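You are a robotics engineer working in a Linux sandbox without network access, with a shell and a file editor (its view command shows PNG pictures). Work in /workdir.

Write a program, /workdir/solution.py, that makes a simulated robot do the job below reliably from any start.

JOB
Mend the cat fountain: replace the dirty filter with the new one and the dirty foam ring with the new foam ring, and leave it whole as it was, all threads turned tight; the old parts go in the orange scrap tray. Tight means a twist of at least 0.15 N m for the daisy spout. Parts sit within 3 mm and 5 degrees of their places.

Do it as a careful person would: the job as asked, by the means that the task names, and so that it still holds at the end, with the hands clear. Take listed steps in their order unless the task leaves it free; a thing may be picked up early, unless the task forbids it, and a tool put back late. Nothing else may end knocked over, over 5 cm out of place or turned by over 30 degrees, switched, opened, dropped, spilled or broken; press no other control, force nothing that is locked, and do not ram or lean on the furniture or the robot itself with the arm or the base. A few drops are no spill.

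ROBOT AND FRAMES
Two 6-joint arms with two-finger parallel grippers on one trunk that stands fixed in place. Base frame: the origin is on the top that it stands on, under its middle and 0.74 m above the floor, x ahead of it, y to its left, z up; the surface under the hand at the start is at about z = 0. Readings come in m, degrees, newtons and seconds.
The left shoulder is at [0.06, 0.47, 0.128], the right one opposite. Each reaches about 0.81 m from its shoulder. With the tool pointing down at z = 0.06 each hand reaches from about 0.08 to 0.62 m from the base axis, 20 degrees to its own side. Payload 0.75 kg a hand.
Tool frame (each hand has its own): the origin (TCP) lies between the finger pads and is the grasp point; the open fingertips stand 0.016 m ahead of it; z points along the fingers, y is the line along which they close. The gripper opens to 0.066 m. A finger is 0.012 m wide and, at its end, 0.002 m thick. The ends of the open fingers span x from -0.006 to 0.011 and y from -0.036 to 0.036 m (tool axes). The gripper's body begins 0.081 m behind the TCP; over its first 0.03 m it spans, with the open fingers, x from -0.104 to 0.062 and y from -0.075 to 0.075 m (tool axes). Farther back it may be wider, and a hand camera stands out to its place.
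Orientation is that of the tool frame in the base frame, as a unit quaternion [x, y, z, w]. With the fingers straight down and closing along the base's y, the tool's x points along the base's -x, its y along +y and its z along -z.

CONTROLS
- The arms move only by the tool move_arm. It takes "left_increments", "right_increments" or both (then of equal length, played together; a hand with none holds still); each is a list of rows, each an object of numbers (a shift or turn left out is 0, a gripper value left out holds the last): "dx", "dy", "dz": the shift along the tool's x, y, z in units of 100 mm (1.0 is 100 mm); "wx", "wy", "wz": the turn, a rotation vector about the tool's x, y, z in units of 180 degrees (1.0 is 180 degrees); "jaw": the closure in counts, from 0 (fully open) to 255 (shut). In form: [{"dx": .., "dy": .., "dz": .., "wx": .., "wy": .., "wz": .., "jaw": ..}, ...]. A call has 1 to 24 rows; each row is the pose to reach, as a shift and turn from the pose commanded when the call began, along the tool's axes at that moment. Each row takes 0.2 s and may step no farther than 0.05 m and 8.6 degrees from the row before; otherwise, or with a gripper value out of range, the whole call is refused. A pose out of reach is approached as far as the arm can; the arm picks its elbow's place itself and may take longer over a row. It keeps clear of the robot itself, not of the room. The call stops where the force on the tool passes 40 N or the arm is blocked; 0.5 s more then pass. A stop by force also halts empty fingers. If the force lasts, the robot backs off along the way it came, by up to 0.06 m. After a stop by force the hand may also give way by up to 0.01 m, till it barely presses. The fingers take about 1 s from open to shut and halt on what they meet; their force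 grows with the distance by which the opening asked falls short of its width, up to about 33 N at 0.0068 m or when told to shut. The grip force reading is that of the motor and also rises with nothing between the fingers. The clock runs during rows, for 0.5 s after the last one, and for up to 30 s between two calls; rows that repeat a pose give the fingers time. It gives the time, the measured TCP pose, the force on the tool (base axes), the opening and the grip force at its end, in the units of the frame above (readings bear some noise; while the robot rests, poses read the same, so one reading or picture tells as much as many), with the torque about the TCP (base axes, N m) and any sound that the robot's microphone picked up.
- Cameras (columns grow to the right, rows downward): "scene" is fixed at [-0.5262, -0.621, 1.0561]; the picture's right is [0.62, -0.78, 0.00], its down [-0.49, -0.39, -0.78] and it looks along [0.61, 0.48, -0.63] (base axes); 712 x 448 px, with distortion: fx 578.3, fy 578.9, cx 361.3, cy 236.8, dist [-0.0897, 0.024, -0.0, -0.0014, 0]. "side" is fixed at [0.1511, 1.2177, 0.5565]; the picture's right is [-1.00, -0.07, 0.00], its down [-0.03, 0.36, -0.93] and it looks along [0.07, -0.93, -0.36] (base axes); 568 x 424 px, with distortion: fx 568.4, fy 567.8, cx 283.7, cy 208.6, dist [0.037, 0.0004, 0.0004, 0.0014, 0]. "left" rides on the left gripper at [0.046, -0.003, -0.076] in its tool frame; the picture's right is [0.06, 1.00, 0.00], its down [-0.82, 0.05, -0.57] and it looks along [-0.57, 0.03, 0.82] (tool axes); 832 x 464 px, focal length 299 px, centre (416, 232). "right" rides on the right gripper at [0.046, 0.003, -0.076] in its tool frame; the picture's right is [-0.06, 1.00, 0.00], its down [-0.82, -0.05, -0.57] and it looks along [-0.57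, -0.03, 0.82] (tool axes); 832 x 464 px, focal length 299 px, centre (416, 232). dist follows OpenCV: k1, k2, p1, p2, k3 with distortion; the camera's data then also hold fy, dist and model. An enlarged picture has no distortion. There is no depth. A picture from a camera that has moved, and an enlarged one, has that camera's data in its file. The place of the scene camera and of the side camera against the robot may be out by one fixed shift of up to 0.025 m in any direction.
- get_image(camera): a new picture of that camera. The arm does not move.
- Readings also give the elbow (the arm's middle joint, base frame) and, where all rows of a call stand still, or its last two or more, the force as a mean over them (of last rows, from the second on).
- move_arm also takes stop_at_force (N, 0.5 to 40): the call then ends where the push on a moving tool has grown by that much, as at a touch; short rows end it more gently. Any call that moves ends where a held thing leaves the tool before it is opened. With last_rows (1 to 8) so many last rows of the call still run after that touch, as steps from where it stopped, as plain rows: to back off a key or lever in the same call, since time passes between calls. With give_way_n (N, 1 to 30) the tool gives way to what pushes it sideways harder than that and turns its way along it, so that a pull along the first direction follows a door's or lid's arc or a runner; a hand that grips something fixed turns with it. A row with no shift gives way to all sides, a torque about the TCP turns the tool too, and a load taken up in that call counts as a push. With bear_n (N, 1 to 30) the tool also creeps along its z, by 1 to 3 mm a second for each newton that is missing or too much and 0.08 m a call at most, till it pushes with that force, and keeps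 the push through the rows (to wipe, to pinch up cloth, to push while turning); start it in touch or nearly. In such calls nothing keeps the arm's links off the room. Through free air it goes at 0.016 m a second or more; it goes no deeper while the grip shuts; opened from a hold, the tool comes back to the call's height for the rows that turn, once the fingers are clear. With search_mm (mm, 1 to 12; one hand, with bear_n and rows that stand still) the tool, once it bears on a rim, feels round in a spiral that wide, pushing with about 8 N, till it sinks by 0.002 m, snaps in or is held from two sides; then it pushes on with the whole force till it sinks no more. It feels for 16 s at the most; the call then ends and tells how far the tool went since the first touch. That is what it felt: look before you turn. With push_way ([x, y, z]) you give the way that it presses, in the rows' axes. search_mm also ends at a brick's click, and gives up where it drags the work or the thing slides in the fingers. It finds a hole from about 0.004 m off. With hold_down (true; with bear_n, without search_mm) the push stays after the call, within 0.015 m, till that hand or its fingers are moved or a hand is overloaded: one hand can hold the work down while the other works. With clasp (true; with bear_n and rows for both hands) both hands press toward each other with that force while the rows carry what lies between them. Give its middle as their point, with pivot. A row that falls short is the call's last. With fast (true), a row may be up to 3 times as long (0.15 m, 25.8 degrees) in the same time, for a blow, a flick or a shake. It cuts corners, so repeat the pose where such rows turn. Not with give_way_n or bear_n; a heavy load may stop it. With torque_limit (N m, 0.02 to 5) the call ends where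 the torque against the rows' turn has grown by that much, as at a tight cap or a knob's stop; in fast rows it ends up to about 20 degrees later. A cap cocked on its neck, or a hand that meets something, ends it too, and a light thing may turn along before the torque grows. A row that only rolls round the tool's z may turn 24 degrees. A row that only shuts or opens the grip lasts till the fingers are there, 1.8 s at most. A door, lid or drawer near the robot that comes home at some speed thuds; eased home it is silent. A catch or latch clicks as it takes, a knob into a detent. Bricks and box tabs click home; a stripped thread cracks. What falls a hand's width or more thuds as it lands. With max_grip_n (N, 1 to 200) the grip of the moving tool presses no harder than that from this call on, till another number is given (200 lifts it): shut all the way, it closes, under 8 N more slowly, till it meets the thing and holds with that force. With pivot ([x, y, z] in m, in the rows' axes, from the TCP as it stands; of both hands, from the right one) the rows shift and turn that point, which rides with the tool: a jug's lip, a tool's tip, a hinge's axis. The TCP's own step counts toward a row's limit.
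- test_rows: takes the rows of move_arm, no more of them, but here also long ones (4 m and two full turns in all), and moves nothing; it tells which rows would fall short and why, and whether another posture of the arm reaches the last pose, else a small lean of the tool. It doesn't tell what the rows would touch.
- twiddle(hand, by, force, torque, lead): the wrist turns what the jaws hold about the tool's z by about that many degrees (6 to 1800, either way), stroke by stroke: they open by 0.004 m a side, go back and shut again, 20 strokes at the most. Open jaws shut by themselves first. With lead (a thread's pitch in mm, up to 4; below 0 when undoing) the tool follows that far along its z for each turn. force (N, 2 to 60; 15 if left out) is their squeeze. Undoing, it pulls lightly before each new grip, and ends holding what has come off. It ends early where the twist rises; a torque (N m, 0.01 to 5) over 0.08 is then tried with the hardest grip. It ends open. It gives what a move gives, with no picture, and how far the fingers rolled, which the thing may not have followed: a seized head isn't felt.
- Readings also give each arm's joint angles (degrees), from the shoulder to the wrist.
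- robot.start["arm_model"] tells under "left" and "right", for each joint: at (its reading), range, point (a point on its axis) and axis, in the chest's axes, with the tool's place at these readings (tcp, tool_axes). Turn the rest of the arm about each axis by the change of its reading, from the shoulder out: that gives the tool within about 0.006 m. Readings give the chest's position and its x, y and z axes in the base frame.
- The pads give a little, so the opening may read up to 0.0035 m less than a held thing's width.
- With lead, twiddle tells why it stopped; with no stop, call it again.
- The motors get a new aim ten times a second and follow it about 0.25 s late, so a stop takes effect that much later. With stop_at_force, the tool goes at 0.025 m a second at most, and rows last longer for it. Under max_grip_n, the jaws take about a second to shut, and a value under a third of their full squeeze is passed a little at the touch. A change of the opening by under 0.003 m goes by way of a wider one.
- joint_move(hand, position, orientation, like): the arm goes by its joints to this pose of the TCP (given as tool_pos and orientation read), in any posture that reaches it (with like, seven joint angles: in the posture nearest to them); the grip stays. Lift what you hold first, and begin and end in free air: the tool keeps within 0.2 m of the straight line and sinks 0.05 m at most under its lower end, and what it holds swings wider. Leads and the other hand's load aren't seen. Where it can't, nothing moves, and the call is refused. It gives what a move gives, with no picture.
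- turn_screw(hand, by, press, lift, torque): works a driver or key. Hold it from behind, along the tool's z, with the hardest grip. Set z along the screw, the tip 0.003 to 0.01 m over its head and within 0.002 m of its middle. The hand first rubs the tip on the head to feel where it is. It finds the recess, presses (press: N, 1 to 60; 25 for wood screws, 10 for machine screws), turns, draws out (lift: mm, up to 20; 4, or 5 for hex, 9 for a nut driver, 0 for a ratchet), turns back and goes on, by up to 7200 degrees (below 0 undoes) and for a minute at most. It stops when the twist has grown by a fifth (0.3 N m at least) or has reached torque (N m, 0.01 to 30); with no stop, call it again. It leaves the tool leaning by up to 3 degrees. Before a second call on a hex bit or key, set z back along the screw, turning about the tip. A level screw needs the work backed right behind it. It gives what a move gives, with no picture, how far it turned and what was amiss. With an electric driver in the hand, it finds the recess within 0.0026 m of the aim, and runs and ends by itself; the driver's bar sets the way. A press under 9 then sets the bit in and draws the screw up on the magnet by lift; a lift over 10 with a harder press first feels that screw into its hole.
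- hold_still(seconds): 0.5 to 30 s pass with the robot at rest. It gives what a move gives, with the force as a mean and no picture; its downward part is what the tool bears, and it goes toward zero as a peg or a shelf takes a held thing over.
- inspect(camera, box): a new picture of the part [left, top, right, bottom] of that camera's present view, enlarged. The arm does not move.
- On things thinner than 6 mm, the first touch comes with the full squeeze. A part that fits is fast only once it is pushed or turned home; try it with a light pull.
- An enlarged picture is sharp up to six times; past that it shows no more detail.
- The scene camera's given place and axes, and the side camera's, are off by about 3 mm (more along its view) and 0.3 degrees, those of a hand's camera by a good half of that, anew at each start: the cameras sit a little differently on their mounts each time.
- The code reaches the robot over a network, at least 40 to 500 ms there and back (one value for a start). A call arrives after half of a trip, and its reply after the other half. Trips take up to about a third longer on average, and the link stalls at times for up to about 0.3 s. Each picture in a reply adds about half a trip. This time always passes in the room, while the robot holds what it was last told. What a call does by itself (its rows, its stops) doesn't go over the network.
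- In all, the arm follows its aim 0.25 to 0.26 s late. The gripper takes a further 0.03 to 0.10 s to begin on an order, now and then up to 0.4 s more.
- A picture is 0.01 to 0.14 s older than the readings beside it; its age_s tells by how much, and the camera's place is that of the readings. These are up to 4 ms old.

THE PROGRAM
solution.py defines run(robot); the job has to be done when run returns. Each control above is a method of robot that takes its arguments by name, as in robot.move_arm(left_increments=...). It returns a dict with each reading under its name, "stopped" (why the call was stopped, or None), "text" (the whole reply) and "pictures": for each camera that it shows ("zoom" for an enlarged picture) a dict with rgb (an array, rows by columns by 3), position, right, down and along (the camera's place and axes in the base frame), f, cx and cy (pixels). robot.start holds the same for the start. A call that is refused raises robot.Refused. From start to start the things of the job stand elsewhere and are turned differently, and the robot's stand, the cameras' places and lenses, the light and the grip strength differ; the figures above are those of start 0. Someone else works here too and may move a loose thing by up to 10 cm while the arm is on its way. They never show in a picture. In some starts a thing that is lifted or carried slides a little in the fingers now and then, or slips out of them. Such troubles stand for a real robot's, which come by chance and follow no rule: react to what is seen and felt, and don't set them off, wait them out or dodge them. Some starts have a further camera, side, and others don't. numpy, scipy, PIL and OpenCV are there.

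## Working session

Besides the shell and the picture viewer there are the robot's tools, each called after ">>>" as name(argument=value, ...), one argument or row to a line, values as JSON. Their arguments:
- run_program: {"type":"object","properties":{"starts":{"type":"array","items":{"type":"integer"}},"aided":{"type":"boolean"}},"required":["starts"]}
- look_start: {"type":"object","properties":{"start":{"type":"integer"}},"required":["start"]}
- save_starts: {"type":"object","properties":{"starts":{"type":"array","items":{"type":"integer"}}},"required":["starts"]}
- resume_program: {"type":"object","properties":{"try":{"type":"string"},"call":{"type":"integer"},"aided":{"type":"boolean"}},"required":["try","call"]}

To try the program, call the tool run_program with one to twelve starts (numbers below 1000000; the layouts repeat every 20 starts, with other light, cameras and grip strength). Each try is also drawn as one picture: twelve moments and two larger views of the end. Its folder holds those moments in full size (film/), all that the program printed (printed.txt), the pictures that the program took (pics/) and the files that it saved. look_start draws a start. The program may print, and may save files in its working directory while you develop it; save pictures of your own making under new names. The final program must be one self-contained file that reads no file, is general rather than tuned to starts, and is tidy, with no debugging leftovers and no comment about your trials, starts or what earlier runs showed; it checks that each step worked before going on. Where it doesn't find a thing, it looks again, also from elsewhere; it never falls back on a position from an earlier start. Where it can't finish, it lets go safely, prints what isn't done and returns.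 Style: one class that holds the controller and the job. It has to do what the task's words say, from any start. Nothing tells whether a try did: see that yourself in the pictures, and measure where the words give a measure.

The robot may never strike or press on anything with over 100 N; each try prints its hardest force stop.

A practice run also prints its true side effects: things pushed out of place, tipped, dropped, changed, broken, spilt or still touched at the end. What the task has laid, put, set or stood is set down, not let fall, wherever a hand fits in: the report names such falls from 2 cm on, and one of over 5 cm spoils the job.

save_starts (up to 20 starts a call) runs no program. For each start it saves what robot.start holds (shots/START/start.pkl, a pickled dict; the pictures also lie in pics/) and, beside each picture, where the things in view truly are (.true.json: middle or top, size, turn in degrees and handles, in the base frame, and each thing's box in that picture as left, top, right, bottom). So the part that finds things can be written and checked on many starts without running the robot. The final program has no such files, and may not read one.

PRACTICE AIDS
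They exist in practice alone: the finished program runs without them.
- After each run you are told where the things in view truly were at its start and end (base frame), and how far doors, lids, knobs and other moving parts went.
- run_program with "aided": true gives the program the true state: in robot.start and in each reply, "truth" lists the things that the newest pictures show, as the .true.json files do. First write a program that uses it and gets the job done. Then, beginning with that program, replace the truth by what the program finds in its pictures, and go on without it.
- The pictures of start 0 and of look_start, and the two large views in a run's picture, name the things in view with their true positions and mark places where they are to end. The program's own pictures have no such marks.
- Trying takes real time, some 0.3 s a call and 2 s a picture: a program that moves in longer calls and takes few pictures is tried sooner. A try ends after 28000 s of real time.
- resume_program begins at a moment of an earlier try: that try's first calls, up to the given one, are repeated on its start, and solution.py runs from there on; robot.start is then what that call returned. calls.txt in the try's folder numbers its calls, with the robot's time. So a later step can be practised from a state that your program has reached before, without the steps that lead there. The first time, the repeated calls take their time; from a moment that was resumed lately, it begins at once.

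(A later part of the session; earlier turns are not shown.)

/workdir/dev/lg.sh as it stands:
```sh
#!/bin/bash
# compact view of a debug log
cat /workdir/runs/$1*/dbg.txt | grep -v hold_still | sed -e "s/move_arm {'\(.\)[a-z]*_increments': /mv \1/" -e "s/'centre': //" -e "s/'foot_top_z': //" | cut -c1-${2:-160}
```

```bash
cd /workdir/dev; tail -32 ../runs/035_start208/dbg.txt | grep -v "^  File" | cut -c1-170; ./lg.sh 035_start257 150 | awk '/LOOSE new foam ring #1046/{f=1} f' | head -8
```

```text
    return step(*arguments)
    hand = self.fetch(name, self.poses[BOWL][0])
    self.pick(hand, name, leans[hand])
    ~~~~~~~~~^^^^^^^^^^^^^^^^^^^^^^^^^
    try: return _f(s,*a,**k)
                ~~^^^^^^^^^^
    self.approach(hand, name, lean)
    ~~~~~~~~~~~~~^^^^^^^^^^^^^^^^^^
    try: return _f(s,*a,**k)
                ~~^^^^^^^^^^
    views = self.view_grasp(hand, name, place, tool)
    self.travel(hand, aside if side and self.reaches(hand, aside, tool) else place, tool)
    ~~~~~~~~~~~^^^^^^^^^^^^^^^^^^^^^^^^^^^^^^^^^^^^^^^^^^^^^^^^^^^^^^^^^^^^^^^^^^^^^^^^^^
    path = self.route(hand, place, tool)
    for path in (self.line(hand, place, tool, 0.03), self.sweep(hand, place, tool, 0.03)):
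                 ~~~~~~~~~^^^^^^^^^^^^^^^^^^^^^^^^^
    spin = (self.goal(hand, place, tool)[5] - q[5]) * self.arms[hand].clockwise
            ~~~~~~~~~^^^^^^^^^^^^^^^^^^^
    raise Trouble(f"a pose is out of the {hand} arm's reach")
<run_path>.Trouble: a pose is out of the left arm's reach

@ LOOSE new foam ring #1046
#1047 t=1257 mv l1} p [257.6 115.3  36.9] tilt [ -7.4 -13.1] yaw 53 F [-0.4, 1.0, -8.4] Mz 0.06 gap 65.9 0.0 
#1048 t=1258 mv l1} p [257.1 113.9  38.7] tilt [ -7.7 -12.9] yaw 53 F [-7.7, 10.4, 0.5] Mz 0.01 gap 65.9 0.0 
  glide True [-0.8 -0.1 -0. ]
  % pull -0.5
#1049 t=1259 mv l1} p [257.2 113.2  36. ] tilt [ -7.8 -13.1] yaw 53 F [1.1, -2.1, 5.6] Mz -0.12 gap 65.9 0.0 
#1050 t=1260 mv l1} p [257.9 113.9  31.6] tilt [ -7.7 -12.9] yaw 53 F [0.9, -1.7, 5.7] Mz -0.03 gap 65.9 0.1 
  glide True [ 0.1 -0.  -0.1]
```

```bash
cd /workdir/dev; for r in 248 257; do ./lg.sh 035_start$r 160 | grep -B14 "no longer under" | head -16 | grep -v "^#.*mv"; echo; done; for r in 035_start{200,213,233,228,248,237,257,201,205,212,219} 033_start{228,217,237,257,202,215,209,214}; do echo -n "$r: "; awk '/STEP 12/{f=1} f' ../runs/$r/dbg.txt | grep -E "LOWER|slip_on left|slip_on right|set_down" | awk '/slip_on/{s=1} /set_down/{s=0; printf "| "} /LOWER/&&s{printf "%s ", $2}'; echo; done
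```

```text
> approach left drinking dish t=1541
  easiest left drinking dish [280. 310.  38.] yaw -36 z [ 0.  0. -1.] crowd 0.00
#906 look left
  dashes (14, [280.1, 310.4, -0.4], '0.2')
  ~ see True drinking dish [280.  310.4   0. ] lean 0.0 err [-0.  -0.6  0. ] true tilt 0 yaw -49.0
#912 look left
  dashes (9, [246.9, 383.4, -0.0], '0.2')
  ~ see True drinking dish [246.9 383.3   0. ] lean 0.0 err [ 0.9 -0.7  0. ] true tilt 0 yaw -48.0
@ TROUBLE in approach #912 Trouble('the drinking dish is no longer under the hand')

  easiest left new filter [120. -42.  18.] yaw -53 z [ 0.  0. -1.] crowd 0.14
#1190 look left
  fit new filter 1 1 ('sup 0.91 n 101 like 0.98', [119.0, -40.9, -0.6], '0.2')
  ~ see True new filter [119.  -40.9  -0.6] lean 0.2 err [ 3.   0.1 -0.6] true tilt 0 yaw -50.0
#1197 look left
  fit new filter 2 1 None
  ~ see False new filter [119.  -40.9  -0.6] lean 0.2 err [ 15.  -51.9  -0.6] true tilt 0 yaw -50.0
@ TROUBLE in approach #1197 Trouble('the new filter is no longer under the hand')

035_start200: -1.2 
035_start213: 10.8 11.0 | 10.9 -2.5 
035_start233: -2.0 
035_start228: -2.2 
035_start248: 11.4 11.2 | 11.6 10.7 | -1.5 
035_start237: -1.8 
035_start257: 11.0 10.3 | 10.9 10.3 | -1.8 
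035_start201: -1.2 
035_start205: -1.0 
035_start212: 11.5 11.0 | 11.4 10.9 | -1.6 
035_start219: 11.6 -1.7 
033_start228: -1.5 
033_start217: 11.3 12.1 | -1.5 
033_start237: -1.4 
033_start257: -1.7 
033_start202: 11.2 11.3 | 11.6 -1.6 
033_start215: -1.2 
033_start209: -1.4 
033_start214: -1.2 
```

```bash
cd /workdir/dev; wc -l k_*.py; cat mkfinal.sh; cat k_head.py k_kin.py
```

```text
   214 k_cal.py
   178 k_cal_v1.py
   210 k_cal_v2.py
     4 k_end.py
    95 k_head.py
   554 k_job.py
   468 k_job_v1.py
   495 k_job_v2.py
   531 k_job_v3.py
   281 k_kin.py
   205 k_kin_old.py
   202 k_kin_v2.py
   274 k_kin_v3.py
   288 k_map.py
   270 k_map_v1.py
   275 k_map_v3.py
   234 k_see.py
  4778 total
#!/bin/bash
cd /workdir/dev; cat k_head.py k_kin.py k_cal.py k_see.py k_map.py k_job.py k_end.py > ../solution.py
"""Mend the cat fountain: change its filter and foam ring and close it up again."""
from types import SimpleNamespace

import cv2
import numpy as np
from scipy.ndimage import distance_transform_edt, map_coordinates
from scipy.optimize import least_squares
from scipy.spatial.transform import Rotation

HANDS = ("left", "right")
JOINTS = [0, 1, 3, 4, 5, 6]
UP = np.array([0.0, 0.0, 1.0])
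DEG = np.pi / 180

# Half the play that friction leaves in each joint, from the shoulder out, and the most that a joint sags.
PLAY, SAG = np.array([0.14, 0.85, 0.4, 0.13, 0.3, 0.15]) * DEG, 3 * DEG
# The fingers' widest opening, their tips' and their pads' lead on the tool's origin, and the push that tells of a touch.
OPEN, TIP, PAD, TOUCH = 0.066, 0.016, 0.01, 5.0

# The ring of dashes on the dish, and the views of it that calibrate an arm: side, back, height, pitch, roll.
DASH_STEP, DASH_R, DASH_Z, DASH_AREA = 15 * DEG, 0.0803, 0.0098, 58e-6
CALIBRATION_VIEWS = [(0, 0.09, 0.24, 0, 0), (-35, 0.11, 0.21, -8, 8), (-70, 0.05, 0.2, 5, -8), (-20, 0.02, 0.2, 14, 0),
                     (10, 0.16, 0.19, -14, -8), (35, 0.1, 0.25, 0, 8), (70, 0.06, 0.19, 0, 8), (40, 0.02, 0.21, 14, -8),
                     (0, 0.07, 0.18, 0, 0)]

THREAD_START, THREAD_LEAD, WRIST_END, TWIST = 0.092, 0.003, 165 * DEG, 0.25
TRIES = 8
# Where a part is tried on the riser, one after another, as shifts along the tool's x and y.
FEELING = np.array([(0, 0), (0, 0), (-1.3, 0), (1.3, 0), (0, 0), (0, 1.3), (0, -1.3), (-1.2, 1.2), (0, 0), (1.2, -1.2), (-1.2, -1.2),
                    (1.2, 1.2), (-2.6, 0), (2.6, 0), (0, 2.6), (0, -2.6), (-2, 2), (2, -2), (-2, -2), (2, 2)]) / 1000
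TRAY_HALF, TRAY_RIM, TRAY_FLOOR = np.array([0.085, 0.06]), 0.025, 0.004
# The map of the room round the robot: its lowest corner, its cell and its count of cells.
MAP_CORNER, MAP_CELL, MAP_SHAPE = np.array([-0.15, -0.8, 0.0]), np.array([0.01, 0.01, 0.02]), (91, 161, 17)

BOWL, DISH, CAGE, SPOUT = "bowl", "drinking dish", "cage", "daisy spout"
OLD_FILTER, OLD_FOAM, NEW_FILTER, NEW_FOAM = "dirty filter", "dirty foam ring", "new filter", "new foam ring"
RINGS = (OLD_FILTER, OLD_FOAM, NEW_FILTER, NEW_FOAM)

# The parts are round. In mm from a part's foot: its profile (radius, height; anticlockwise), the circles on it that
# show as edges from all sides (the fine ones from close by), and the ring (two radii, height) where its colour is read.
FILTER = dict(profile=[(8.6, 0), (26.9, 0), (28, 1.1), (28, 12.9), (26.9, 14), (8.6, 14), (7.8, 13.2), (7.8, 0.8)],
              marks=[(7.8, 13.2)], face=(11, 25, 14), entry=0.094, seat=0.048, grip=0.019, width=0.056, force=15,
              slant=32 * DEG)
FOAM = dict(profile=[(8.6, 0), (24.2, 0), (26, 1.8), (26, 16.2), (24.2, 18), (8.6, 18), (7.8, 17.2), (7.8, 0.8)],
            marks=[(7.8, 17.2), (24.2, 18)], fine=[(24.2, 18)], face=(11, 22, 18), entry=0.094, seat=0.030, grip=0.021,
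            width=0.052, force=15, slant=32 * DEG)
PARTS = {
    BOWL: dict(profile=[(0, 0), (85, 0), (93, 10), (95, 30), (95, 68), (94.3, 69.8), (93, 71.4), (91.3, 71.4), (90.5, 69.6),
                        (88, 16), (80, 8), (31, 8), (31, 30), (7, 30), (7, 80), (6, 80), (6, 92.7), (4.7, 94), (0, 94)],
               marks=[], face=(91.5, 93, 71.4), zone=(80, 99, 60), colour=None),
    DISH: dict(profile=[(10.5, 0), (88, 0), (96.3, 8), (96.3, 18), (92, 18), (88, 10), (19, 10), (19, 40), (10.5, 40)],
               marks=[], face=(30, 70, 10), entry=0.094, seat=0.064, grip=0.038, width=0.038, force=33, colour=(0, 0)),
    CAGE: dict(profile=[(29.5, 0), (32, 0), (32, 28), (31.2, 29.2), (14, 30), (14, 42.8), (13, 44), (8.4, 44), (7.6, 43.2),
                        (7.6, 27.5)],
               marks=[(7.6, 43.2), (31.2, 29.2)], face=(18, 29, 29.5), entry=0.094, seat=0.035, grip=0.049, width=0.028, force=25,
               colour=(-0.05, 0.06)),
    SPOUT: dict(profile=[(6, 0), (9, 0), (9, 40), (28, 47), (28, 54), (10.6, 52.8), (10.8, 54.8), (9.4, 57.4), (2.9, 59.4),
                         (2.9, 30), (6, 30)],
                marks=[(2.9, 59.4), (10.6, 52.8)], face=(4.5, 9, 58.3), zone=(0, 12, 53.3), entry=0.104, seat=0.082, grip=0.054,
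                width=0.053, force=33, colour=(0.2, -1.3)),
    OLD_FILTER: dict(FILTER, colour=(0.0, -0.2)),
    NEW_FILTER: dict(FILTER, colour=(0, 0)),
    OLD_FOAM: dict(FOAM, colour=(0.14, -0.35)),
    NEW_FOAM: dict(FOAM, colour=(-0.8, 0.43)),
}

# How far from a part's contour an edge is sought, in pixels, in each round of a fit.
WINDOWS = (4, 3, 2, 1.5, 1.2, 1.2)

# A finger's sections in tool axes: z, least x, greatest x, thickness.
FINGER = np.array([(0.016, -0.004, 0.009, 0.002), (0.0, -0.009, 0.013, 0.008), (-0.025, -0.017, 0.02, 0.017),
                   (-0.05, -0.027, 0.028, 0.027), (-0.075, -0.027, 0.028, 0.04)])
# Rail, camera and bracket as boxes in tool axes.
HAND_BOXES = [((-0.025, -0.076, -0.11), (0.025, 0.076, -0.076)), ((0.02, -0.022, -0.11), (0.063, 0.022, -0.068)),
              ((-0.105, -0.04, -0.15), (-0.02, 0.04, -0.1))]


class Trouble(Exception):
    """A step did not work."""


class FountainJob:
    def __init__(self, robot):
        self.robot = robot
        self.state = robot.start
        self.arms = {hand: self.new_arm(hand) for hand in HANDS}
        self.parts = {name: self.new_part(**facts) for name, facts in PARTS.items()}
        self.poses = {}
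        self.stack = [OLD_FOAM, OLD_FILTER, CAGE, DISH, SPOUT]
        self.main = self.tray = self.room = None
        self.spots = {}
        self.misses = dict.fromkeys(PARTS, 0)
        self.failed_grasps = {name: [] for name in PARTS}
        self.heights = {name: [] for name in RINGS}

    # ---------------------------------------------------------------- kinematics

    @staticmethod
    def turn(vector):
        return cv2.Rodrigues(np.asarray(vector, float))[0]

    @staticmethod
    def turn_of(matrix):
        return Rotation.from_matrix(matrix).as_rotvec()

    @staticmethod
    def heading(angle):
        return np.array([np.cos(angle), np.sin(angle)])

    @staticmethod
    def angle_of(vector):
        return np.arctan2(vector[1], vector[0])

    @staticmethod
    def wrap(angle):
        return (angle + np.pi) % (2 * np.pi) - np.pi

    def downward(self, yaw, pitch=0.0, roll=0.0):
        """Tool axes with the fingers down and the camera facing yaw; pitch > 0 makes it look more steeply down."""
        return self.turn(UP * yaw) @ np.diag([-1.0, 1.0, -1.0]) @ self.turn([0, pitch, 0]) @ self.turn([roll, 0, 0])

    @staticmethod
    def compose(pose, inner):
        return pose[0] + pose[1] @ inner[0], pose[1] @ inner[1]

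    @staticmethod
    def inverse(pose):
        return -pose[1].T @ pose[0], pose[1].T

    def aligned(self, axes, direction):
        """These axes, leaned the shortest way so that their z points along direction."""
        hinge = np.cross(axes[:, 2], direction)
        sine = np.linalg.norm(hinge)
        return self.turn(hinge * np.arctan2(sine, axes[:, 2] @ direction) / max(sine, 1e-9)) @ axes

    @staticmethod
    def lean_of(pose):
        return np.arccos(min(1.0, abs(pose[1][2, 2])))

    def new_arm(self, hand):
        model, picture = self.state["arm_model"][hand], self.state["pictures"][hand]
        chest = np.array(self.state["chest position"])
        at, axes = np.array(model["at"])[JOINTS] * DEG, np.array(model["axis"])[JOINTS]
        tcp, points = np.array(model["tcp"]) + chest, np.array(model["point"])[JOINTS] + chest
        tool = Rotation.from_matrix(np.array(model["tool_axes"]).T).as_matrix()
        points[5], axes[5] = tcp, tool[:, 2] * np.sign(axes[5] @ tool[:, 2])
        return SimpleNamespace(
            at=at, limits=np.array(model["range"])[JOINTS] * DEG, axes=axes / np.linalg.norm(axes, axis=1)[:, None],
            points=points, shoulder=points[1, :2], tcp=tcp, tool=tool, clockwise=np.sign(axes[5] @ tool[:, 2]),
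            mount=(tool.T @ (picture["position"] - tcp), self.picture_axes(picture) @ tool),
            offsets=np.zeros(6), mount_error=np.zeros(6), balance=np.ones(3, np.float32),
            command=at, bias=np.zeros(6), play=PLAY, drags=[7.0] * 3, holds=None, in_hand=None, parked=False)

    def chain(self, hand, q):
        """Tool place and axes, and each joint's axis and a point on it, at joint angles q."""
        arm = self.arms[hand]
        rotation, shift = np.eye(3), np.zeros(3)
        axes, points = np.empty((6, 3)), np.empty((6, 3))
        for i in range(6):
            axes[i], points[i] = rotation @ arm.axes[i], rotation @ arm.points[i] + shift
            rotation = rotation @ self.turn(arm.axes[i] * (q[i] - arm.at[i]))
            shift = points[i] - rotation @ arm.points[i]
        return rotation @ arm.tcp + shift, rotation @ arm.tool, axes, points

    def solve(self, hand, place, tool, q=None):
        """Joint angles that give this tool pose, or None."""
        arm = self.arms[hand]
        if q is None:
            q = np.array([self.angle_of(place[:2] - arm.shoulder) * arm.axes[0, 2], 0, 90 * DEG, 0, 90 * DEG, 0])
            _, have, axes, _ = self.chain(hand, q)
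            q[5] = np.arctan2(np.cross(have[:, 1], tool[:, 1]) @ axes[5], have[:, 1] @ tool[:, 1])
        for _ in range(30):
            at, have, axes, points = self.chain(hand, q)
            miss = np.r_[place - at, cv2.Rodrigues(tool @ have.T)[0].ravel()]
            if np.abs(miss).max() < 2e-5:
                return q
            jacobian = np.vstack([np.cross(axes, at - points).T, axes.T])
            step = np.linalg.solve(jacobian.T @ jacobian + 1e-7 * np.eye(6), jacobian.T @ miss)
            q = q + step * min(1.0, 0.5 / np.abs(step).max())
        return None

    def joints_for(self, hand, place, tool, near=None, spare=2 * DEG):
        """Motor angles that truly put the tool there, or None where it is out of reach."""
        arm = self.arms[hand]
        q = self.solve(hand, np.asarray(place, float), tool, None if near is None else near + arm.offsets)
        if q is None:
            return None
        q = q - arm.offsets
        inside = (q > arm.limits[:, 0] + spare).all() and (q < arm.limits[:, 1] - spare).all()
        return q if inside and q[2] > 10 * DEG + spare and abs(q[3]) < 80 * DEG else None

    def joints(self, hand):
        """Motor angles now; the pose reading gives them more finely than their own readings."""
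        rough = np.array(self.state[hand + "_joint angles"])[JOINTS] * DEG
        tool = Rotation.from_quat(self.state[hand + "_orientation"]).as_matrix()
        fine = self.solve(hand, np.array(self.state[hand + "_tool_pos"]), tool, rough)
        return fine if fine is not None and np.abs(fine - rough).max() < DEG else rough

    def pose(self, hand):
        """Where the tool truly is."""
        return self.chain(hand, self.joints(hand) + self.arms[hand].offsets)[:2]

    def yaw(self, hand):
        return self.angle_of(self.pose(hand)[1][:, 1]) - np.pi / 2

    def wrist(self, hand):
        """The wrist's angle, clockwise from above; 0 is the middle of its range."""
        return self.joints(hand)[5] * self.arms[hand].clockwise

    def bearing(self, hand, place):
        return self.angle_of(np.asarray(place)[:2] - self.arms[hand].shoulder)

    def by_nearness(self, place):
        return sorted(HANDS, key=lambda hand: np.linalg.norm(place[:2] - self.arms[hand].shoulder))

    def gap(self, hand):
        return self.state[hand + "_finger_gap"]

    # ---------------------------------------------------------------- motion

    def call(self, control, **arguments):
        try:
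            reply = getattr(self.robot, control)(**arguments)
        except self.robot.Refused as refusal:
            raise Trouble(f"the robot refused a call ({refusal})") from None
        if "left_tool_pos" in reply:
            self.state = reply
        return reply

    def rows(self, hand, commands):
        """Motor commands as the rows of a call."""
        place, tool = self.chain(hand, self.arms[hand].command)[:2]
        rows, turn = [], np.zeros(3)
        for command in commands:
            to, axes = self.chain(hand, command)[:2]
            short = self.turn_of(tool.T @ axes)
            long = short * (1 - 2 * np.pi / max(np.linalg.norm(short), 1e-9))
            turn = short if np.linalg.norm(short - turn) <= np.linalg.norm(long - turn) else long
            values = np.r_[tool.T @ (to - place) * 10, turn / np.pi].round(7)
            rows.append(dict(zip(("dx", "dy", "dz", "wx", "wy", "wz"), values.tolist())))
        return {hand + "_increments": rows}

    def send(self, hand, commands, **options):
        """Play these motor commands as rows. Gives the reason for a stop, if any."""
        arm = self.arms[hand]
        steps, last = [], arm.command
        for command in commands:
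            (a, a_axes), (b, b_axes) = self.chain(hand, last)[:2], self.chain(hand, command)[:2]
            turn = self.turn_of(a_axes.T @ b_axes)
            rolls_only = np.linalg.norm(b - a) < 1e-5 and np.linalg.norm(turn[:2]) < 1e-4
            count = 1 + int(max(np.linalg.norm(b - a) / 0.047, np.linalg.norm(turn) / ((23 if rolls_only else 8.2) * DEG)))
            steps += list(np.linspace(last, command, count + 1)[1:])
            last = command
        while steps:
            count = int(np.argmax(np.abs(np.array(steps[:24]) - arm.command)[:, [0, 5]].sum(1) > 170 * DEG)) or len(steps[:24])
            reply = self.call("move_arm", **self.rows(hand, steps[:count]), **options)
            stopped = reply["stopped"] or ("the end of its reach" if "out of reach" in reply["text"] else None)
            if stopped:
                arm.command = self.joints(hand)
                return stopped
            arm.command, steps = steps[count - 1], steps[count:]
        return None

    def drive(self, hand, path, fade=0):
        """Drive the motors along a path, each led by its play. With fade they end in a dying sway,
        which leaves them at rest in the middle of the play."""
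        arm = self.arms[hand]
        ways = np.clip(np.diff([self.joints(hand), *path], axis=0) / (0.02 * DEG), -1, 1)
        sways = np.r_[np.linspace(2.4, 0.6, fade) * (-1.0) ** np.arange(fade), 0] if fade else []
        stopped = self.send(hand, [q + arm.bias + way * arm.play for q, way in zip(path, ways)]
                            + [path[-1] + arm.bias + sway * PLAY for sway in sways])
        if stopped:
            raise Trouble(f"the {hand} hand met something ({stopped})")

    def goal(self, hand, place, tool):
        q = self.joints_for(hand, place, tool, spare=0)
        if q is None:
            raise Trouble(f"a pose is out of the {hand} arm's reach")
        return q

    @staticmethod
    def shares(steps, eased=True):
        """How far along a path each of its rows lies."""
        count = int(np.ceil(max(steps, 1)))
        pace = np.r_[0.4, np.ones(count - 1), 0.45, 0.15] if eased and count > 2 else np.ones(count)
        return np.cumsum(pace) / pace.sum()

    def line(self, hand, place, tool, step, eased=True):
        """Motor angles along a straight line to the pose; where that leaves the arm's reach, those of a sweep."""
        q, (start, start_tool) = self.joints(hand), self.pose(hand)
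        spin = (self.goal(hand, place, tool)[5] - q[5]) * self.arms[hand].clockwise
        rest = self.turn_of((start_tool @ self.turn(UP * spin)).T @ tool)
        angle, path = abs(spin + rest[2]) + np.linalg.norm(rest[:2]), []
        for s in self.shares(max(np.linalg.norm(place - start) / step, angle / (6.5 * DEG)), eased):
            q = self.joints_for(hand, start + s * (place - start), start_tool @ self.turn(UP * spin * s) @ self.turn(rest * s), q, -DEG)
            if q is None:
                return self.sweep(hand, place, tool, step)
            path.append(q)
        return path

    def sweep(self, hand, place, tool, step):
        """Motor angles to the pose with all joints turning evenly, and the tool rising or sinking evenly where it can."""
        arm, q, goal, start = self.arms[hand], self.joints(hand), self.goal(hand, place, tool), self.pose(hand)[0]
        poses = [self.chain(hand, way + arm.offsets)[:2] for way in np.linspace(q, goal, 9)]
        length, angle = np.sum([(np.linalg.norm(b[0] - a[0]), np.linalg.norm(self.turn_of(a[1].T @ b[1])))
                                for a, b in zip(poses, poses[1:])], 0)
        path = []
        for s in self.shares(max(length / step, angle / (6.5 * DEG))):
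            even = q + s * (goal - q)
            at, axes = self.chain(hand, even + arm.offsets)[:2]
            level = self.joints_for(hand, np.r_[at[:2], start[2] + s * (place[2] - start[2])], axes, even, 0)
            path.append(even if level is None else level)
        return path

    def move(self, hand, place, tool, step=0.03):
        self.drive(hand, self.line(hand, place, tool, step))

    def swing(self, hand, place, tool, step=0.04):
        self.drive(hand, self.sweep(hand, place, tool, step))

    def settle(self, hand, place, tool, within=0.0008, path=None):
        """Go to a pose in free air and trim the motors' sag until the readings agree with it."""
        arm = self.arms[hand]
        path = path or self.line(hand, place, tool, 0.02)
        for _ in range(4):
            self.drive(hand, path, fade=6)
            miss, path = path[-1] - self.joints(hand), path[-1:]
            arm.bias = np.clip(arm.bias + 0.8 * miss, -SAG, SAG)
            if np.linalg.norm((place - self.pose(hand)[0]) * [1, 1, 0.3]) < within and np.abs(miss).max() < 0.7 * DEG:
                break

    def glide(self, hand, place, tool, stride=0.015, pace=0.004):
        """Go straight up or down in strides, each corrected by what the last one missed.
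        Gives False where the push on its way down outgrows the joints' own drag."""
        arm = self.arms[hand]
        path = self.line(hand, place, tool, min(pace, stride), eased=False)
        down, trims = place[2] < self.pose(hand)[0][2], [(arm.bias, arm.play)] * 2
        for part in np.array_split(path, int(np.ceil(len(path) * min(pace / stride, 1)))) + [path[-1:]] * 2:
            way, height = np.clip((part[-1] - self.joints(hand)) / (0.1 * DEG), -1, 1), self.pose(hand)[0][2]
            if (height - place[2]) * (1 if down else -1) < 0.0012:
                break
            self.drive(hand, part)
            miss, push = part[-1] - self.joints(hand), self.state[hand + "_ft_force"][2]
            lag = self.pose(hand)[0][2] - self.chain(hand, part[-1] + arm.offsets)[0][2]
            if down and push > np.percentile(arm.drags[-25:], 75) + TOUCH and lag > 0.001:
                arm.bias, arm.play = trims[-2]
                self.bear(hand)
                return False
            if height - self.pose(hand)[0][2] > 0.7 * stride:
                arm.drags.append(push)
            trims.append((arm.bias, arm.play))
            arm.play = np.clip(arm.play + 0.4 * miss * way, 0.5 * PLAY, 1.6 * PLAY)
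            arm.bias = np.clip(arm.bias + 0.4 * miss, -SAG, SAG)
        return True

    def sinking(self, hand):
        """The motors' turn for each metre that the tool goes straight down."""
        place, _, axes, points = self.chain(hand, self.joints(hand) + self.arms[hand].offsets)
        return np.linalg.solve(np.vstack([np.cross(axes, place - points).T, axes.T]), np.r_[-UP, 0, 0, 0])

    def bear(self, hand, depth=0.0):
        """Let the arm rest where it is, or make it bear down as if to go this much deeper."""
        arm, sinking = self.arms[hand], self.sinking(hand)
        push = sinking * depth + arm.play * np.clip(sinking, -1, 1) * (depth > 0)
        self.send(hand, [np.r_[(self.joints(hand) + arm.bias + push)[:5], arm.command[5]]])

    def roll(self, hand, angle, lead=0.0, step=20 * DEG, **options):
        """Turn the wrist, clockwise from above, sinking by lead for each full turn. Gives the reason for a stop, if any."""
        arm = self.arms[hand]
        turn = (np.eye(6)[5] * arm.clockwise + self.sinking(hand) * lead / (2 * np.pi)) * angle
        return self.send(hand, np.linspace(arm.command, arm.command + turn, int(np.ceil(abs(angle) / step)) + 1)[1:], **options)

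    def set_fingers(self, hand, opening, force=200):
        jaw = int(round(255 * np.clip(1 - opening / OPEN, 0, 1)))
        self.call("move_arm", **{hand + "_increments": [{"jaw": jaw}] * 2}, max_grip_n=force)
```

```bash
cd /workdir/dev; sed -n 1,420p k_job.py
```

```text
    # ---------------------------------------------------------------- keeping track of the parts

    def note(self, name, pose):
        """Keep a part's measured pose. Its turn about its own axis does not show, and stays as it was."""
        self.poses[name] = (pose[0], self.aligned(self.poses.get(name, pose)[1], pose[1][:, 2]))

    def by_the_bowl(self, name):
        return np.linalg.norm((self.poses[name][0] - self.poses[BOWL][0])[:2]) < 0.108

    def see_bowl(self, view, reach=0.0):
        """Measure the fountain's place, by the dish while that is on, else by the bowl's rim. Gives whether it was seen."""
        if DISH in self.stack:
            found = self.find_dashes(view, self.poses[DISH][0])
            if found and self.lean_of(found.pose) > 2 * DEG:
                self.note(DISH, found.pose)
            elif found:
                self.put_bowl(found.middle)
        else:
            steps, (place, axes) = np.arange(-reach, reach + 0.001, 0.04), self.poses[BOWL]
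            found = self.best_fit([view], BOWL, [((place + [x, y, 0], axes), [0.004, 0.004, 0.0005, 0.2 * DEG])
                                                 for x in steps for y in steps], 0.025)
            if found:
                self.put_bowl(found.pose[0])
        return found is not None

    def see(self, views, name, centre, reach=0.0):
        """Measure a part where it is thought to be or, failing that, within reach of centre. Gives whether it was seen."""
        if name == BOWL or name in self.stack:
            return self.see_bowl(views[-1]) or (reach > 0 and self.see_bowl(views[-1], reach))
        if name == DISH:
            found = self.find_dashes(views[-1], self.poses[DISH][0] * [1, 1, 0])
            if found:
                self.note(name, (np.r_[found.middle, 0], np.eye(3)))
            return found is not None
        found = None
        if name in self.poses:
            spread = [0.004, 0.004, 0.005, 6 * DEG] if self.by_the_bowl(name) else [0.004, 0.004, 0.0015, DEG]
            found = self.best_fit(views, name, [(self.poses[name], spread)], 0.015)
        if reach and (found is None or found.support < 0.75):
            found = max(filter(None, (found, self.spot_part(views, name, centre, reach))), key=lambda fit: fit.support, default=None)
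        if found:
            self.note(name, found.pose)
        return found is not None

    def see_held(self, hand):
        """Check that the hand still holds its part, and measure how that sits in the fingers. Gives the view."""
        arm, view = self.arms[hand], self.look(hand)
        name, (place, axes) = arm.holds, self.poses[arm.holds]
        if not self.grips(hand, name):
            raise Trouble(f"the {name} has left the {hand} hand")
        if name == DISH:
            found = self.find_dashes(view, place)
        else:
            spread = [0.002, 0.002, 0.002, (0.3 if name == SPOUT else 4) * DEG]
            found = self.best_fit([view], name, [((place + view.tool[:, 2] * shift, axes), spread)
                                                 for shift in (0, -0.003, 0.003, -0.006, 0.006)], 0.008)
        if found:
            self.note(name, found.pose)
            arm.in_hand = self.compose(self.inverse((view.tcp, view.tool)), self.poses[name])
        return view

    def grips(self, hand, name):
        return abs(self.gap(hand) - self.parts[name].width + 0.001) < 0.005

    def circle(self, centre):
        """Views of a place from above and from several sides."""
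        hand = self.by_nearness(centre)[0]
        for side, back in ((0, 0.05), (60, 0.08), (-60, 0.08), (0, 0.16), (120, 0.06), (-120, 0.06)):
            poses = (self.viewpoint(hand, centre, side * DEG, back + more, 0.19, (8 - 200 * more) * DEG) for more in (0, 0.06, 0.12))
            pose = next((pose for pose in poses if pose and self.reaches(hand, *pose)), None)
            if pose:
                self.travel(hand, *pose)
                yield self.look(hand)

    def search(self, name):
        """Look for a part where it was last, then in the bowl, then all over the table."""
        for centre in [self.poses[known][0] for known in dict.fromkeys((name, BOWL)) if known in self.poses]:
            for view in self.circle(centre):
                if self.see([view], name, centre, 0.16):
                    return
        if not any(self.see([view], name, view.place, 0.4) for view in map(self.prepare, self.look_all_over())):
            raise Trouble(f"the {name} is nowhere to be seen")

    def tray_views(self, hand):
        """Views of the tray from either side, past what the hand holds."""
        for side in (0.09, -0.09):
            aim = self.tray[0][:2] + side * self.heading(self.bearing(hand, self.tray[0]) + np.pi / 2)
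            poses = (self.viewpoint(hand, aim, 0, back, z, pitch * DEG)
                     for back, z, pitch in ((0.05, 0.26, 0), (0.0, 0.26, 12), (0.09, 0.23, -10), (0.14, 0.2, -20)))
            pose = next(filter(None, poses), None)
            if pose:
                self.travel(hand, *pose)
                yield self.look(hand)

    def find_tray(self, hand):
        """Look at the tray until two measures agree; where it is not seen, look all over the table."""
        for _ in range(4):
            before = self.tray
            if before is None or not self.see_tray(list(self.tray_views(hand))):
                self.tray = None
                if not self.see_tray(self.look_all_over()):
                    break
            elif np.linalg.norm(self.tray[0] - before[0]) < 0.02:
                return
        raise Trouble("the scrap tray is nowhere to be seen")

    # ---------------------------------------------------------------- taking and setting down

    def opening_for(self, name):
        return min(OPEN, self.parts[name].width + 0.012)

    def caught(self, name):
        """Whether a ring is pinched on the bowl's wall."""
        foot = self.poses[name][0] - self.poses[BOWL][0]
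        return name in RINGS and abs(np.linalg.norm(foot[:2]) - 0.09) < 0.011 and foot[2] < self.parts[BOWL].face[2] - 0.004

    def grasp_pose(self, name, tool):
        part, (foot, axes) = self.parts[name], self.poses[name]
        pads = foot + axes[:, 2] * (part.grip - PAD + 0.004 * abs(tool[:, 0] @ axes[:, 2]) - 0.005 * self.caught(name))
        return pads - tool @ [0.002 * (name in RINGS), 0, PAD], tool

    def plan_grasp(self, hand, name, lean):
        """The best grasp of a part, unlike those that failed. On a ring the hand leans against its axis by lean at least;
        on the other parts it leans only where nothing else will do."""
        ring, caught = name in RINGS, self.caught(name)
        steepest = 50 if ring else 0 if name in self.stack else 30
        pitches = np.arange(-steepest, steepest + 1, 10) * DEG
        tilt = self.aligned(np.eye(3), self.poses[name][1][:, 2] if self.lean_of(self.poses[name]) > 3 * DEG else UP)
        outward = self.bearing(hand, self.poses[name][0])
        if name not in self.stack and self.by_the_bowl(name):
            outward = self.angle_of(self.poses[name][0] - self.poses[BOWL][0])
        choices = []
        for yaw in outward + np.arange(0, 360, 90 if caught else 15) * DEG:
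            for pitch in pitches[np.abs(pitches) >= -lean * ring - DEG]:
                place, tool = self.grasp_pose(name, tilt @ self.downward(yaw, pitch))
                tried = sum(np.linalg.norm(self.turn_of(tool.T @ failed)) < 12 * DEG for failed in self.failed_grasps[name])
                slant = (20 if caught else 3) * pitch ** 2 + 0.1 * (pitch > 0) + 2 * self.lean_of((place, tool)) ** 2
                choices.append((place, tool, slant + 3 * tried + 20 * (abs(pitch) > self.parts[name].slant)))
        return self.easiest(hand, name, self.opening_for(name), choices)

    def view_grasp(self, hand, name, place, tool):
        """Measure a part, and the bowl if that is in the way, from over the grasp. Gives the views."""
        crowded, views = name not in self.stack and self.by_the_bowl(name), []
        for side in (-0.03, 0.03) if crowded else (0,):
            aside = self.overhead(hand, place + side * tool[:, 1] * [1, 1, 0])
            self.travel(hand, aside if side and self.reaches(hand, aside, tool) else place, tool)
            views.append(self.look(hand))
        if crowded and not self.see(views, BOWL, None, 0.04):
            self.search(BOWL)
        if not self.see(views, name, self.poses[name][0], 0.12):
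            self.search(name)
        self.travel(hand, place, tool)
        return views

    def works_up(self, name):
        """Whether a ring that is pinched on the bowl's wall is still on its way to the top."""
        heights = self.heights[name]
        heights.append(self.poses[name][0][2])
        stalled = len(heights) > 2 and heights[-1] < heights[-3] + 0.002
        if stalled and heights[-1] < 0.05:
            raise Trouble(f"the {name} is stuck fast on the bowl's wall")
        return not stalled

    def steady_bowl(self, hand):
        """Hold the bowl still by its riser for a while."""
        choices = [(self.poses[BOWL][0] + UP * 0.1, self.downward(yaw * DEG), 0) for yaw in range(0, 360, 30)]
        place, tool = self.easiest(hand, BOWL, 0.03, choices)
        self.set_fingers(hand, 0.03)
        self.travel(hand, place, tool, within=0.001)
        self.glide(hand, place, tool, stride=0.008)
        self.set_fingers(hand, 0, 8)
        self.call("hold_still", seconds=30)
        self.set_fingers(hand, 0.03)
        self.rise(hand)
        self.set_fingers(hand, OPEN)

    def approach(self, hand, name, lean):
        """Bring the open fingers round a part."""
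        self.set_fingers(hand, OPEN)
        for _ in range(15):
            (place, tool), (foot, axes), bowl = self.plan_grasp(hand, name, lean), self.poses[name], self.poses[BOWL][0]
            views = self.view_grasp(hand, name, place, tool)
            if self.caught(name) and self.works_up(name):
                self.steady_bowl(hand)
            elif (np.linalg.norm([self.poses[name][0] - foot, self.poses[BOWL][0] - bowl], axis=1).max() < 0.006
                  and self.poses[name][1][:, 2] @ axes[:, 2] > np.cos(5 * DEG)):
                break
        else:
            raise Trouble(f"the {name} does not stay in one place")
        hover = UP * (self.parts[name].height + 0.03 - self.parts[name].grip)
        if self.by_the_bowl(name) and name not in self.stack:
            hover[2] = max(hover[2] + 0.005, 0.1 - place[2])
        self.set_fingers(hand, self.opening_for(name))
        self.settle(hand, self.grasp_pose(name, tool)[0] + hover, tool)
        if name not in self.stack:
            before = self.poses[name][0]
            if not self.see(views + [self.look(hand)], name, before) or np.linalg.norm(self.poses[name][0] - before) > 0.008:
                raise Trouble(f"the {name} is no longer under the hand")
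        place = self.grasp_pose(name, tool)[0]
        if not self.glide(hand, place, tool, stride=0.008) and self.pose(hand)[0][2] > place[2] + 0.005:
            raise Trouble(f"the fingers cannot get round the {name}")

    def close_on(self, hand, name):
        self.set_fingers(hand, 0, self.parts[name].force)
        if not self.grips(hand, name):
            self.set_fingers(hand, self.opening_for(name))
            raise Trouble(f"the fingers missed the {name}")

    def pull(self, hand):
        """Go a little way up. Gives the force that this takes."""
        place, tool = self.pose(hand)
        self.glide(hand, place + UP * 0.007, tool, stride=0.007)
        return -self.state[hand + "_ft_force"][2]

    def ease_out(self, hand, name):
        """Take hold of a ring that may be pinched in the bowl, and give it time to yield while the bowl's weight hangs on it."""
        place, tool = self.pose(hand)
        unladen = self.pull(hand)
        self.glide(hand, place, tool, stride=0.007)
        self.close_on(hand, name)
        for _ in range(5):
            laden = self.pull(hand) > unladen + 3
            if not self.grips(hand, name):
                raise Trouble(f"the {name} has left the {hand} hand")
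            if not laden:
                return
            self.call("hold_still", seconds=30)
        self.glide(hand, place, tool, stride=0.003)
        raise Trouble(f"the {name} does not come out of the bowl")

    def pick(self, hand, name, lean):
        """Take a part and lift it clear."""
        arm, part = self.arms[hand], self.parts[name]
        try:
            self.approach(hand, name, lean)
        except Trouble:
            self.failed_grasps[name].append(self.pose(hand)[1])
            raise
        unscrewing = name == SPOUT and name in self.stack
        if unscrewing:
            self.unscrew(hand)
        place, tool = self.pose(hand)
        foot, axes = self.compose(self.inverse((place, tool)), self.poses[name])
        clear = place + UP * max(part.entry - self.poses[name][0][2], 0.005)
        if name in RINGS and name not in self.stack and self.by_the_bowl(name):
            self.ease_out(hand, name)
        elif not unscrewing:
            self.close_on(hand, name)
        arm.holds, arm.in_hand = name, (foot * [1, 0, 1], self.aligned(axes, axes[:, 2] * [1, 0, 1]))
        self.stack = [other for other in self.stack if other != name]
        if self.by_the_bowl(name) and clear[2] > self.pose(hand)[0][2]:
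            self.glide(hand, clear, tool, stride=0.012)
        self.rise(hand)
        self.see_held(hand)

    def carrying_pose(self, hand, foot, yaw):
        """The tool pose that holds its part upright, turned by yaw, with its foot there."""
        return self.compose((foot, self.turn(UP * yaw)), self.inverse(self.arms[hand].in_hand))

    def plan_setting(self, hand, foot):
        """The best turn in which to set the held part down there; dish and cage keep the one that they had."""
        name, yaws = self.arms[hand].holds, np.arange(-180, 180, 10) * DEG
        choices = [(*self.carrying_pose(hand, foot, yaw), 3 * abs(yaw) * (name in (DISH, CAGE))) for yaw in yaws]
        tool = self.easiest(hand, name, self.opening_for(name), choices)[1]
        return self.angle_of((tool @ self.arms[hand].in_hand[1])[:, 0])

    def lower(self, hand, foot, yaw, start):
        """Lower the held part, from this height of its foot on, until it rests. Gives how far above foot it does."""
        place, tool = self.carrying_pose(hand, foot, yaw)
        self.settle(hand, place + UP * (start - foot[2]), tool)
        self.glide(hand, place - UP * 0.006, tool, stride=0.002 if self.arms[hand].holds == SPOUT else 0.003)
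        return self.pose(hand)[0][2] - place[2]

    def release(self, hand):
        """Let go of the part where it rests, and go up."""
        arm, (place, tool) = self.arms[hand], self.pose(hand)
        name, arm.holds = arm.holds, None
        self.poses[name] = self.compose((place, tool), arm.in_hand)
        self.bear(hand)
        self.set_fingers(hand, self.opening_for(name))
        self.glide(hand, place + UP * (self.parts[name].height + 0.024 - self.parts[name].grip), tool)
        self.rise(hand)
        self.set_fingers(hand, OPEN)

    def set_down(self, hand, foot):
        """Set the held part down on the table or in the tray."""
        name, yaw = self.arms[hand].holds, self.plan_setting(hand, foot)
        self.travel(hand, *self.carrying_pose(hand, foot, yaw))
        self.see_held(hand)
        self.move(hand, *self.carrying_pose(hand, foot + UP * 0.035, yaw), step=0.02)
        if self.lower(hand, foot, yaw, foot[2] + 0.018) > 0.009:
            self.spots[len(self.spots)] = (foot, self.parts[name].radius)
            raise Trouble(f"something lies where the {name} was to go")
        self.release(hand)
        self.poses[name] = (np.r_[self.poses[name][0][:2], foot[2]], self.aligned(self.poses[name][1], UP))
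        if not self.see([self.look(hand)], name, foot, 0.08):
            self.search(name)

    def lean_between(self, hand, name, goal):
        """The lean with which a hand carries a part from its place to goal; None if it cannot."""
        leans = [self.lean_for(hand, place) for place in (self.poses[name][0], goal)]
        return None if None in leans else min(leans)

    def set_aside(self, name, hands=None):
        """Move a part to a clear spot that these hands reach."""
        hand = self.by_nearness(self.poses[name][0])[0]
        spot = self.choose_spot(name, hands or [hand])
        lean = self.lean_between(hand, name, spot)
        if lean is None:
            raise Trouble(f"the {name} is out of reach")
        self.pick(hand, name, lean)
        self.set_down(hand, spot)

    def fetch(self, name, goal):
        """Take a part well in a hand that reaches goal, by way of the table if need be. Gives that hand."""
        for _ in range(4):
            hands = [self.main] if name in (DISH, SPOUT) else self.by_nearness(goal)
            leans = {hand: self.lean_between(hand, name, goal) for hand in hands}
            hand = max((hand for hand in hands if leans[hand] is not None), key=leans.get, default=None)
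            if hand is None:
                self.set_aside(name, HANDS)
                continue
            self.pick(hand, name, leans[hand])
            if self.lean_of(self.arms[hand].in_hand) < self.parts[name].slant + 2 * DEG:
                return hand
            self.set_down(hand, self.choose_spot(name, [hand]))
        raise Trouble(f"neither hand can bring the {name} to its place")

    # ---------------------------------------------------------------- the spout's thread

    def regrip_spout(self, hand, wrist, foot):
        """Turn the open hand back to this wrist angle, centre it on the spout, whose foot is at this height, and take hold."""
        self.bear(hand)
        self.roll(hand, wrist - self.wrist(hand))
        self.see_bowl(self.look(hand))
        self.settle(hand, self.poses[BOWL][0] + UP * (foot + self.parts[SPOUT].grip), self.downward(self.yaw(hand)))
        self.close_on(hand, SPOUT)

    def unscrew(self, hand):
        """Turn the spout, which stands between the open fingers, until it lifts without the fountain."""
        part = self.parts[SPOUT]
        for stroke in range(7):
            self.regrip_spout(hand, WRIST_END, min(part.seat + stroke * THREAD_LEAD * WRIST_END / np.pi, THREAD_START))
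            if stroke == 0:
                self.bear(hand, 0.002)
                self.roll(hand, -20 * DEG, step=4 * DEG)
            self.bear(hand)
            stopped = self.roll(hand, -WRIST_END - self.wrist(hand), THREAD_LEAD, step=8 * DEG)
            if stopped:
                raise Trouble(f"the spout does not turn freely ({stopped})")
            if stroke >= 3:
                place, tool = self.pose(hand)
                self.glide(hand, place + UP * 0.008, tool, stride=0.004)
                dish = self.find_dashes(self.look(hand), self.poses[DISH][0])
                if dish and dish.pose[0][2] - self.parts[DISH].radius * self.lean_of(dish.pose) < self.parts[DISH].seat + 0.003:
                    self.poses[SPOUT] = (self.pose(hand)[0] - UP * part.grip, np.eye(3))
                    return
                self.glide(hand, place, tool, stride=0.003)
                self.bear(hand)
            self.set_fingers(hand, OPEN)
        raise Trouble("the spout does not come off")

    def twist(self, hand):
        return self.state[hand + "_moment"][2]

    def tighten(self, hand, idle):
        """Turn on in small steps. Gives whether the twist has risen to tight."""
        for step in range(30):
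            if self.wrist(hand) > WRIST_END + 8 * DEG or (step > 14 and self.twist(hand) - idle < 0.06):
                break
            self.roll(hand, 1.5 * DEG)
            self.call("hold_still", seconds=0.5)
            if self.twist(hand) - idle > TWIST:
                return True
        return False

    def screw(self, hand):
        """Turn the spout, which is held on the riser's tip, until it is tight; then open the fingers."""
        turned, twists = 0.0, []
        while turned < 6 * 2 * np.pi:
            if self.wrist(hand) > WRIST_END - 15 * DEG:
                self.bear(hand)
                self.set_fingers(hand, OPEN)
                self.regrip_spout(hand, -WRIST_END, max(THREAD_START - THREAD_LEAD * turned / (2 * np.pi), self.parts[SPOUT].seat))
            self.bear(hand, 0.002 if turned < 400 * DEG else 0.001)
            before, step = self.wrist(hand), (7 if turned < 700 * DEG else 3.5) * DEG
            stopped = self.roll(hand, min(WRIST_END - before, 23 * step), THREAD_LEAD, step, torque_limit=0.12)
            turned += self.wrist(hand) - before
            if not stopped:
                twists.append(self.twist(hand))
            elif self.tighten(hand, np.median(twists or [0.05])):
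                self.set_fingers(hand, OPEN)
                if turned < 600 * DEG:
                    raise Trouble("the spout jams before it is home")
                return
        self.set_fingers(hand, OPEN)
        raise Trouble("the spout's thread does not catch")

    # ---------------------------------------------------------------- the job

    def in_tray(self, name):
        return (np.abs((self.poses[name][0] - self.tray[0]) @ self.tray[1]) < [*(TRAY_HALF - 0.02), 0.025]).all()

    def tray_place(self, name):
        """The end of the tray that is farther from the other old part, else the one nearer to the fountain."""
        ends = [self.tray[0] + way * 0.034 * self.tray[1][:, 0] for way in (-1, 1)]
        others = [self.poses[other][0] for other in (OLD_FILTER, OLD_FOAM) if other != name and self.in_tray(other)]
        return max(ends, key=lambda end: np.linalg.norm(end - others[0]) if others else -np.linalg.norm(end - self.poses[BOWL][0]))

    def scrap(self, name):
        """Put an old part in the tray."""
        if self.tray is None:
            self.find_tray(self.main)
        if not self.in_tray(name):
            hand = self.fetch(name, self.tray_place(name))
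            self.find_tray(hand)
            self.set_down(hand, self.tray_place(name))
            self.find_tray(hand)
        if not self.in_tray(name):
```

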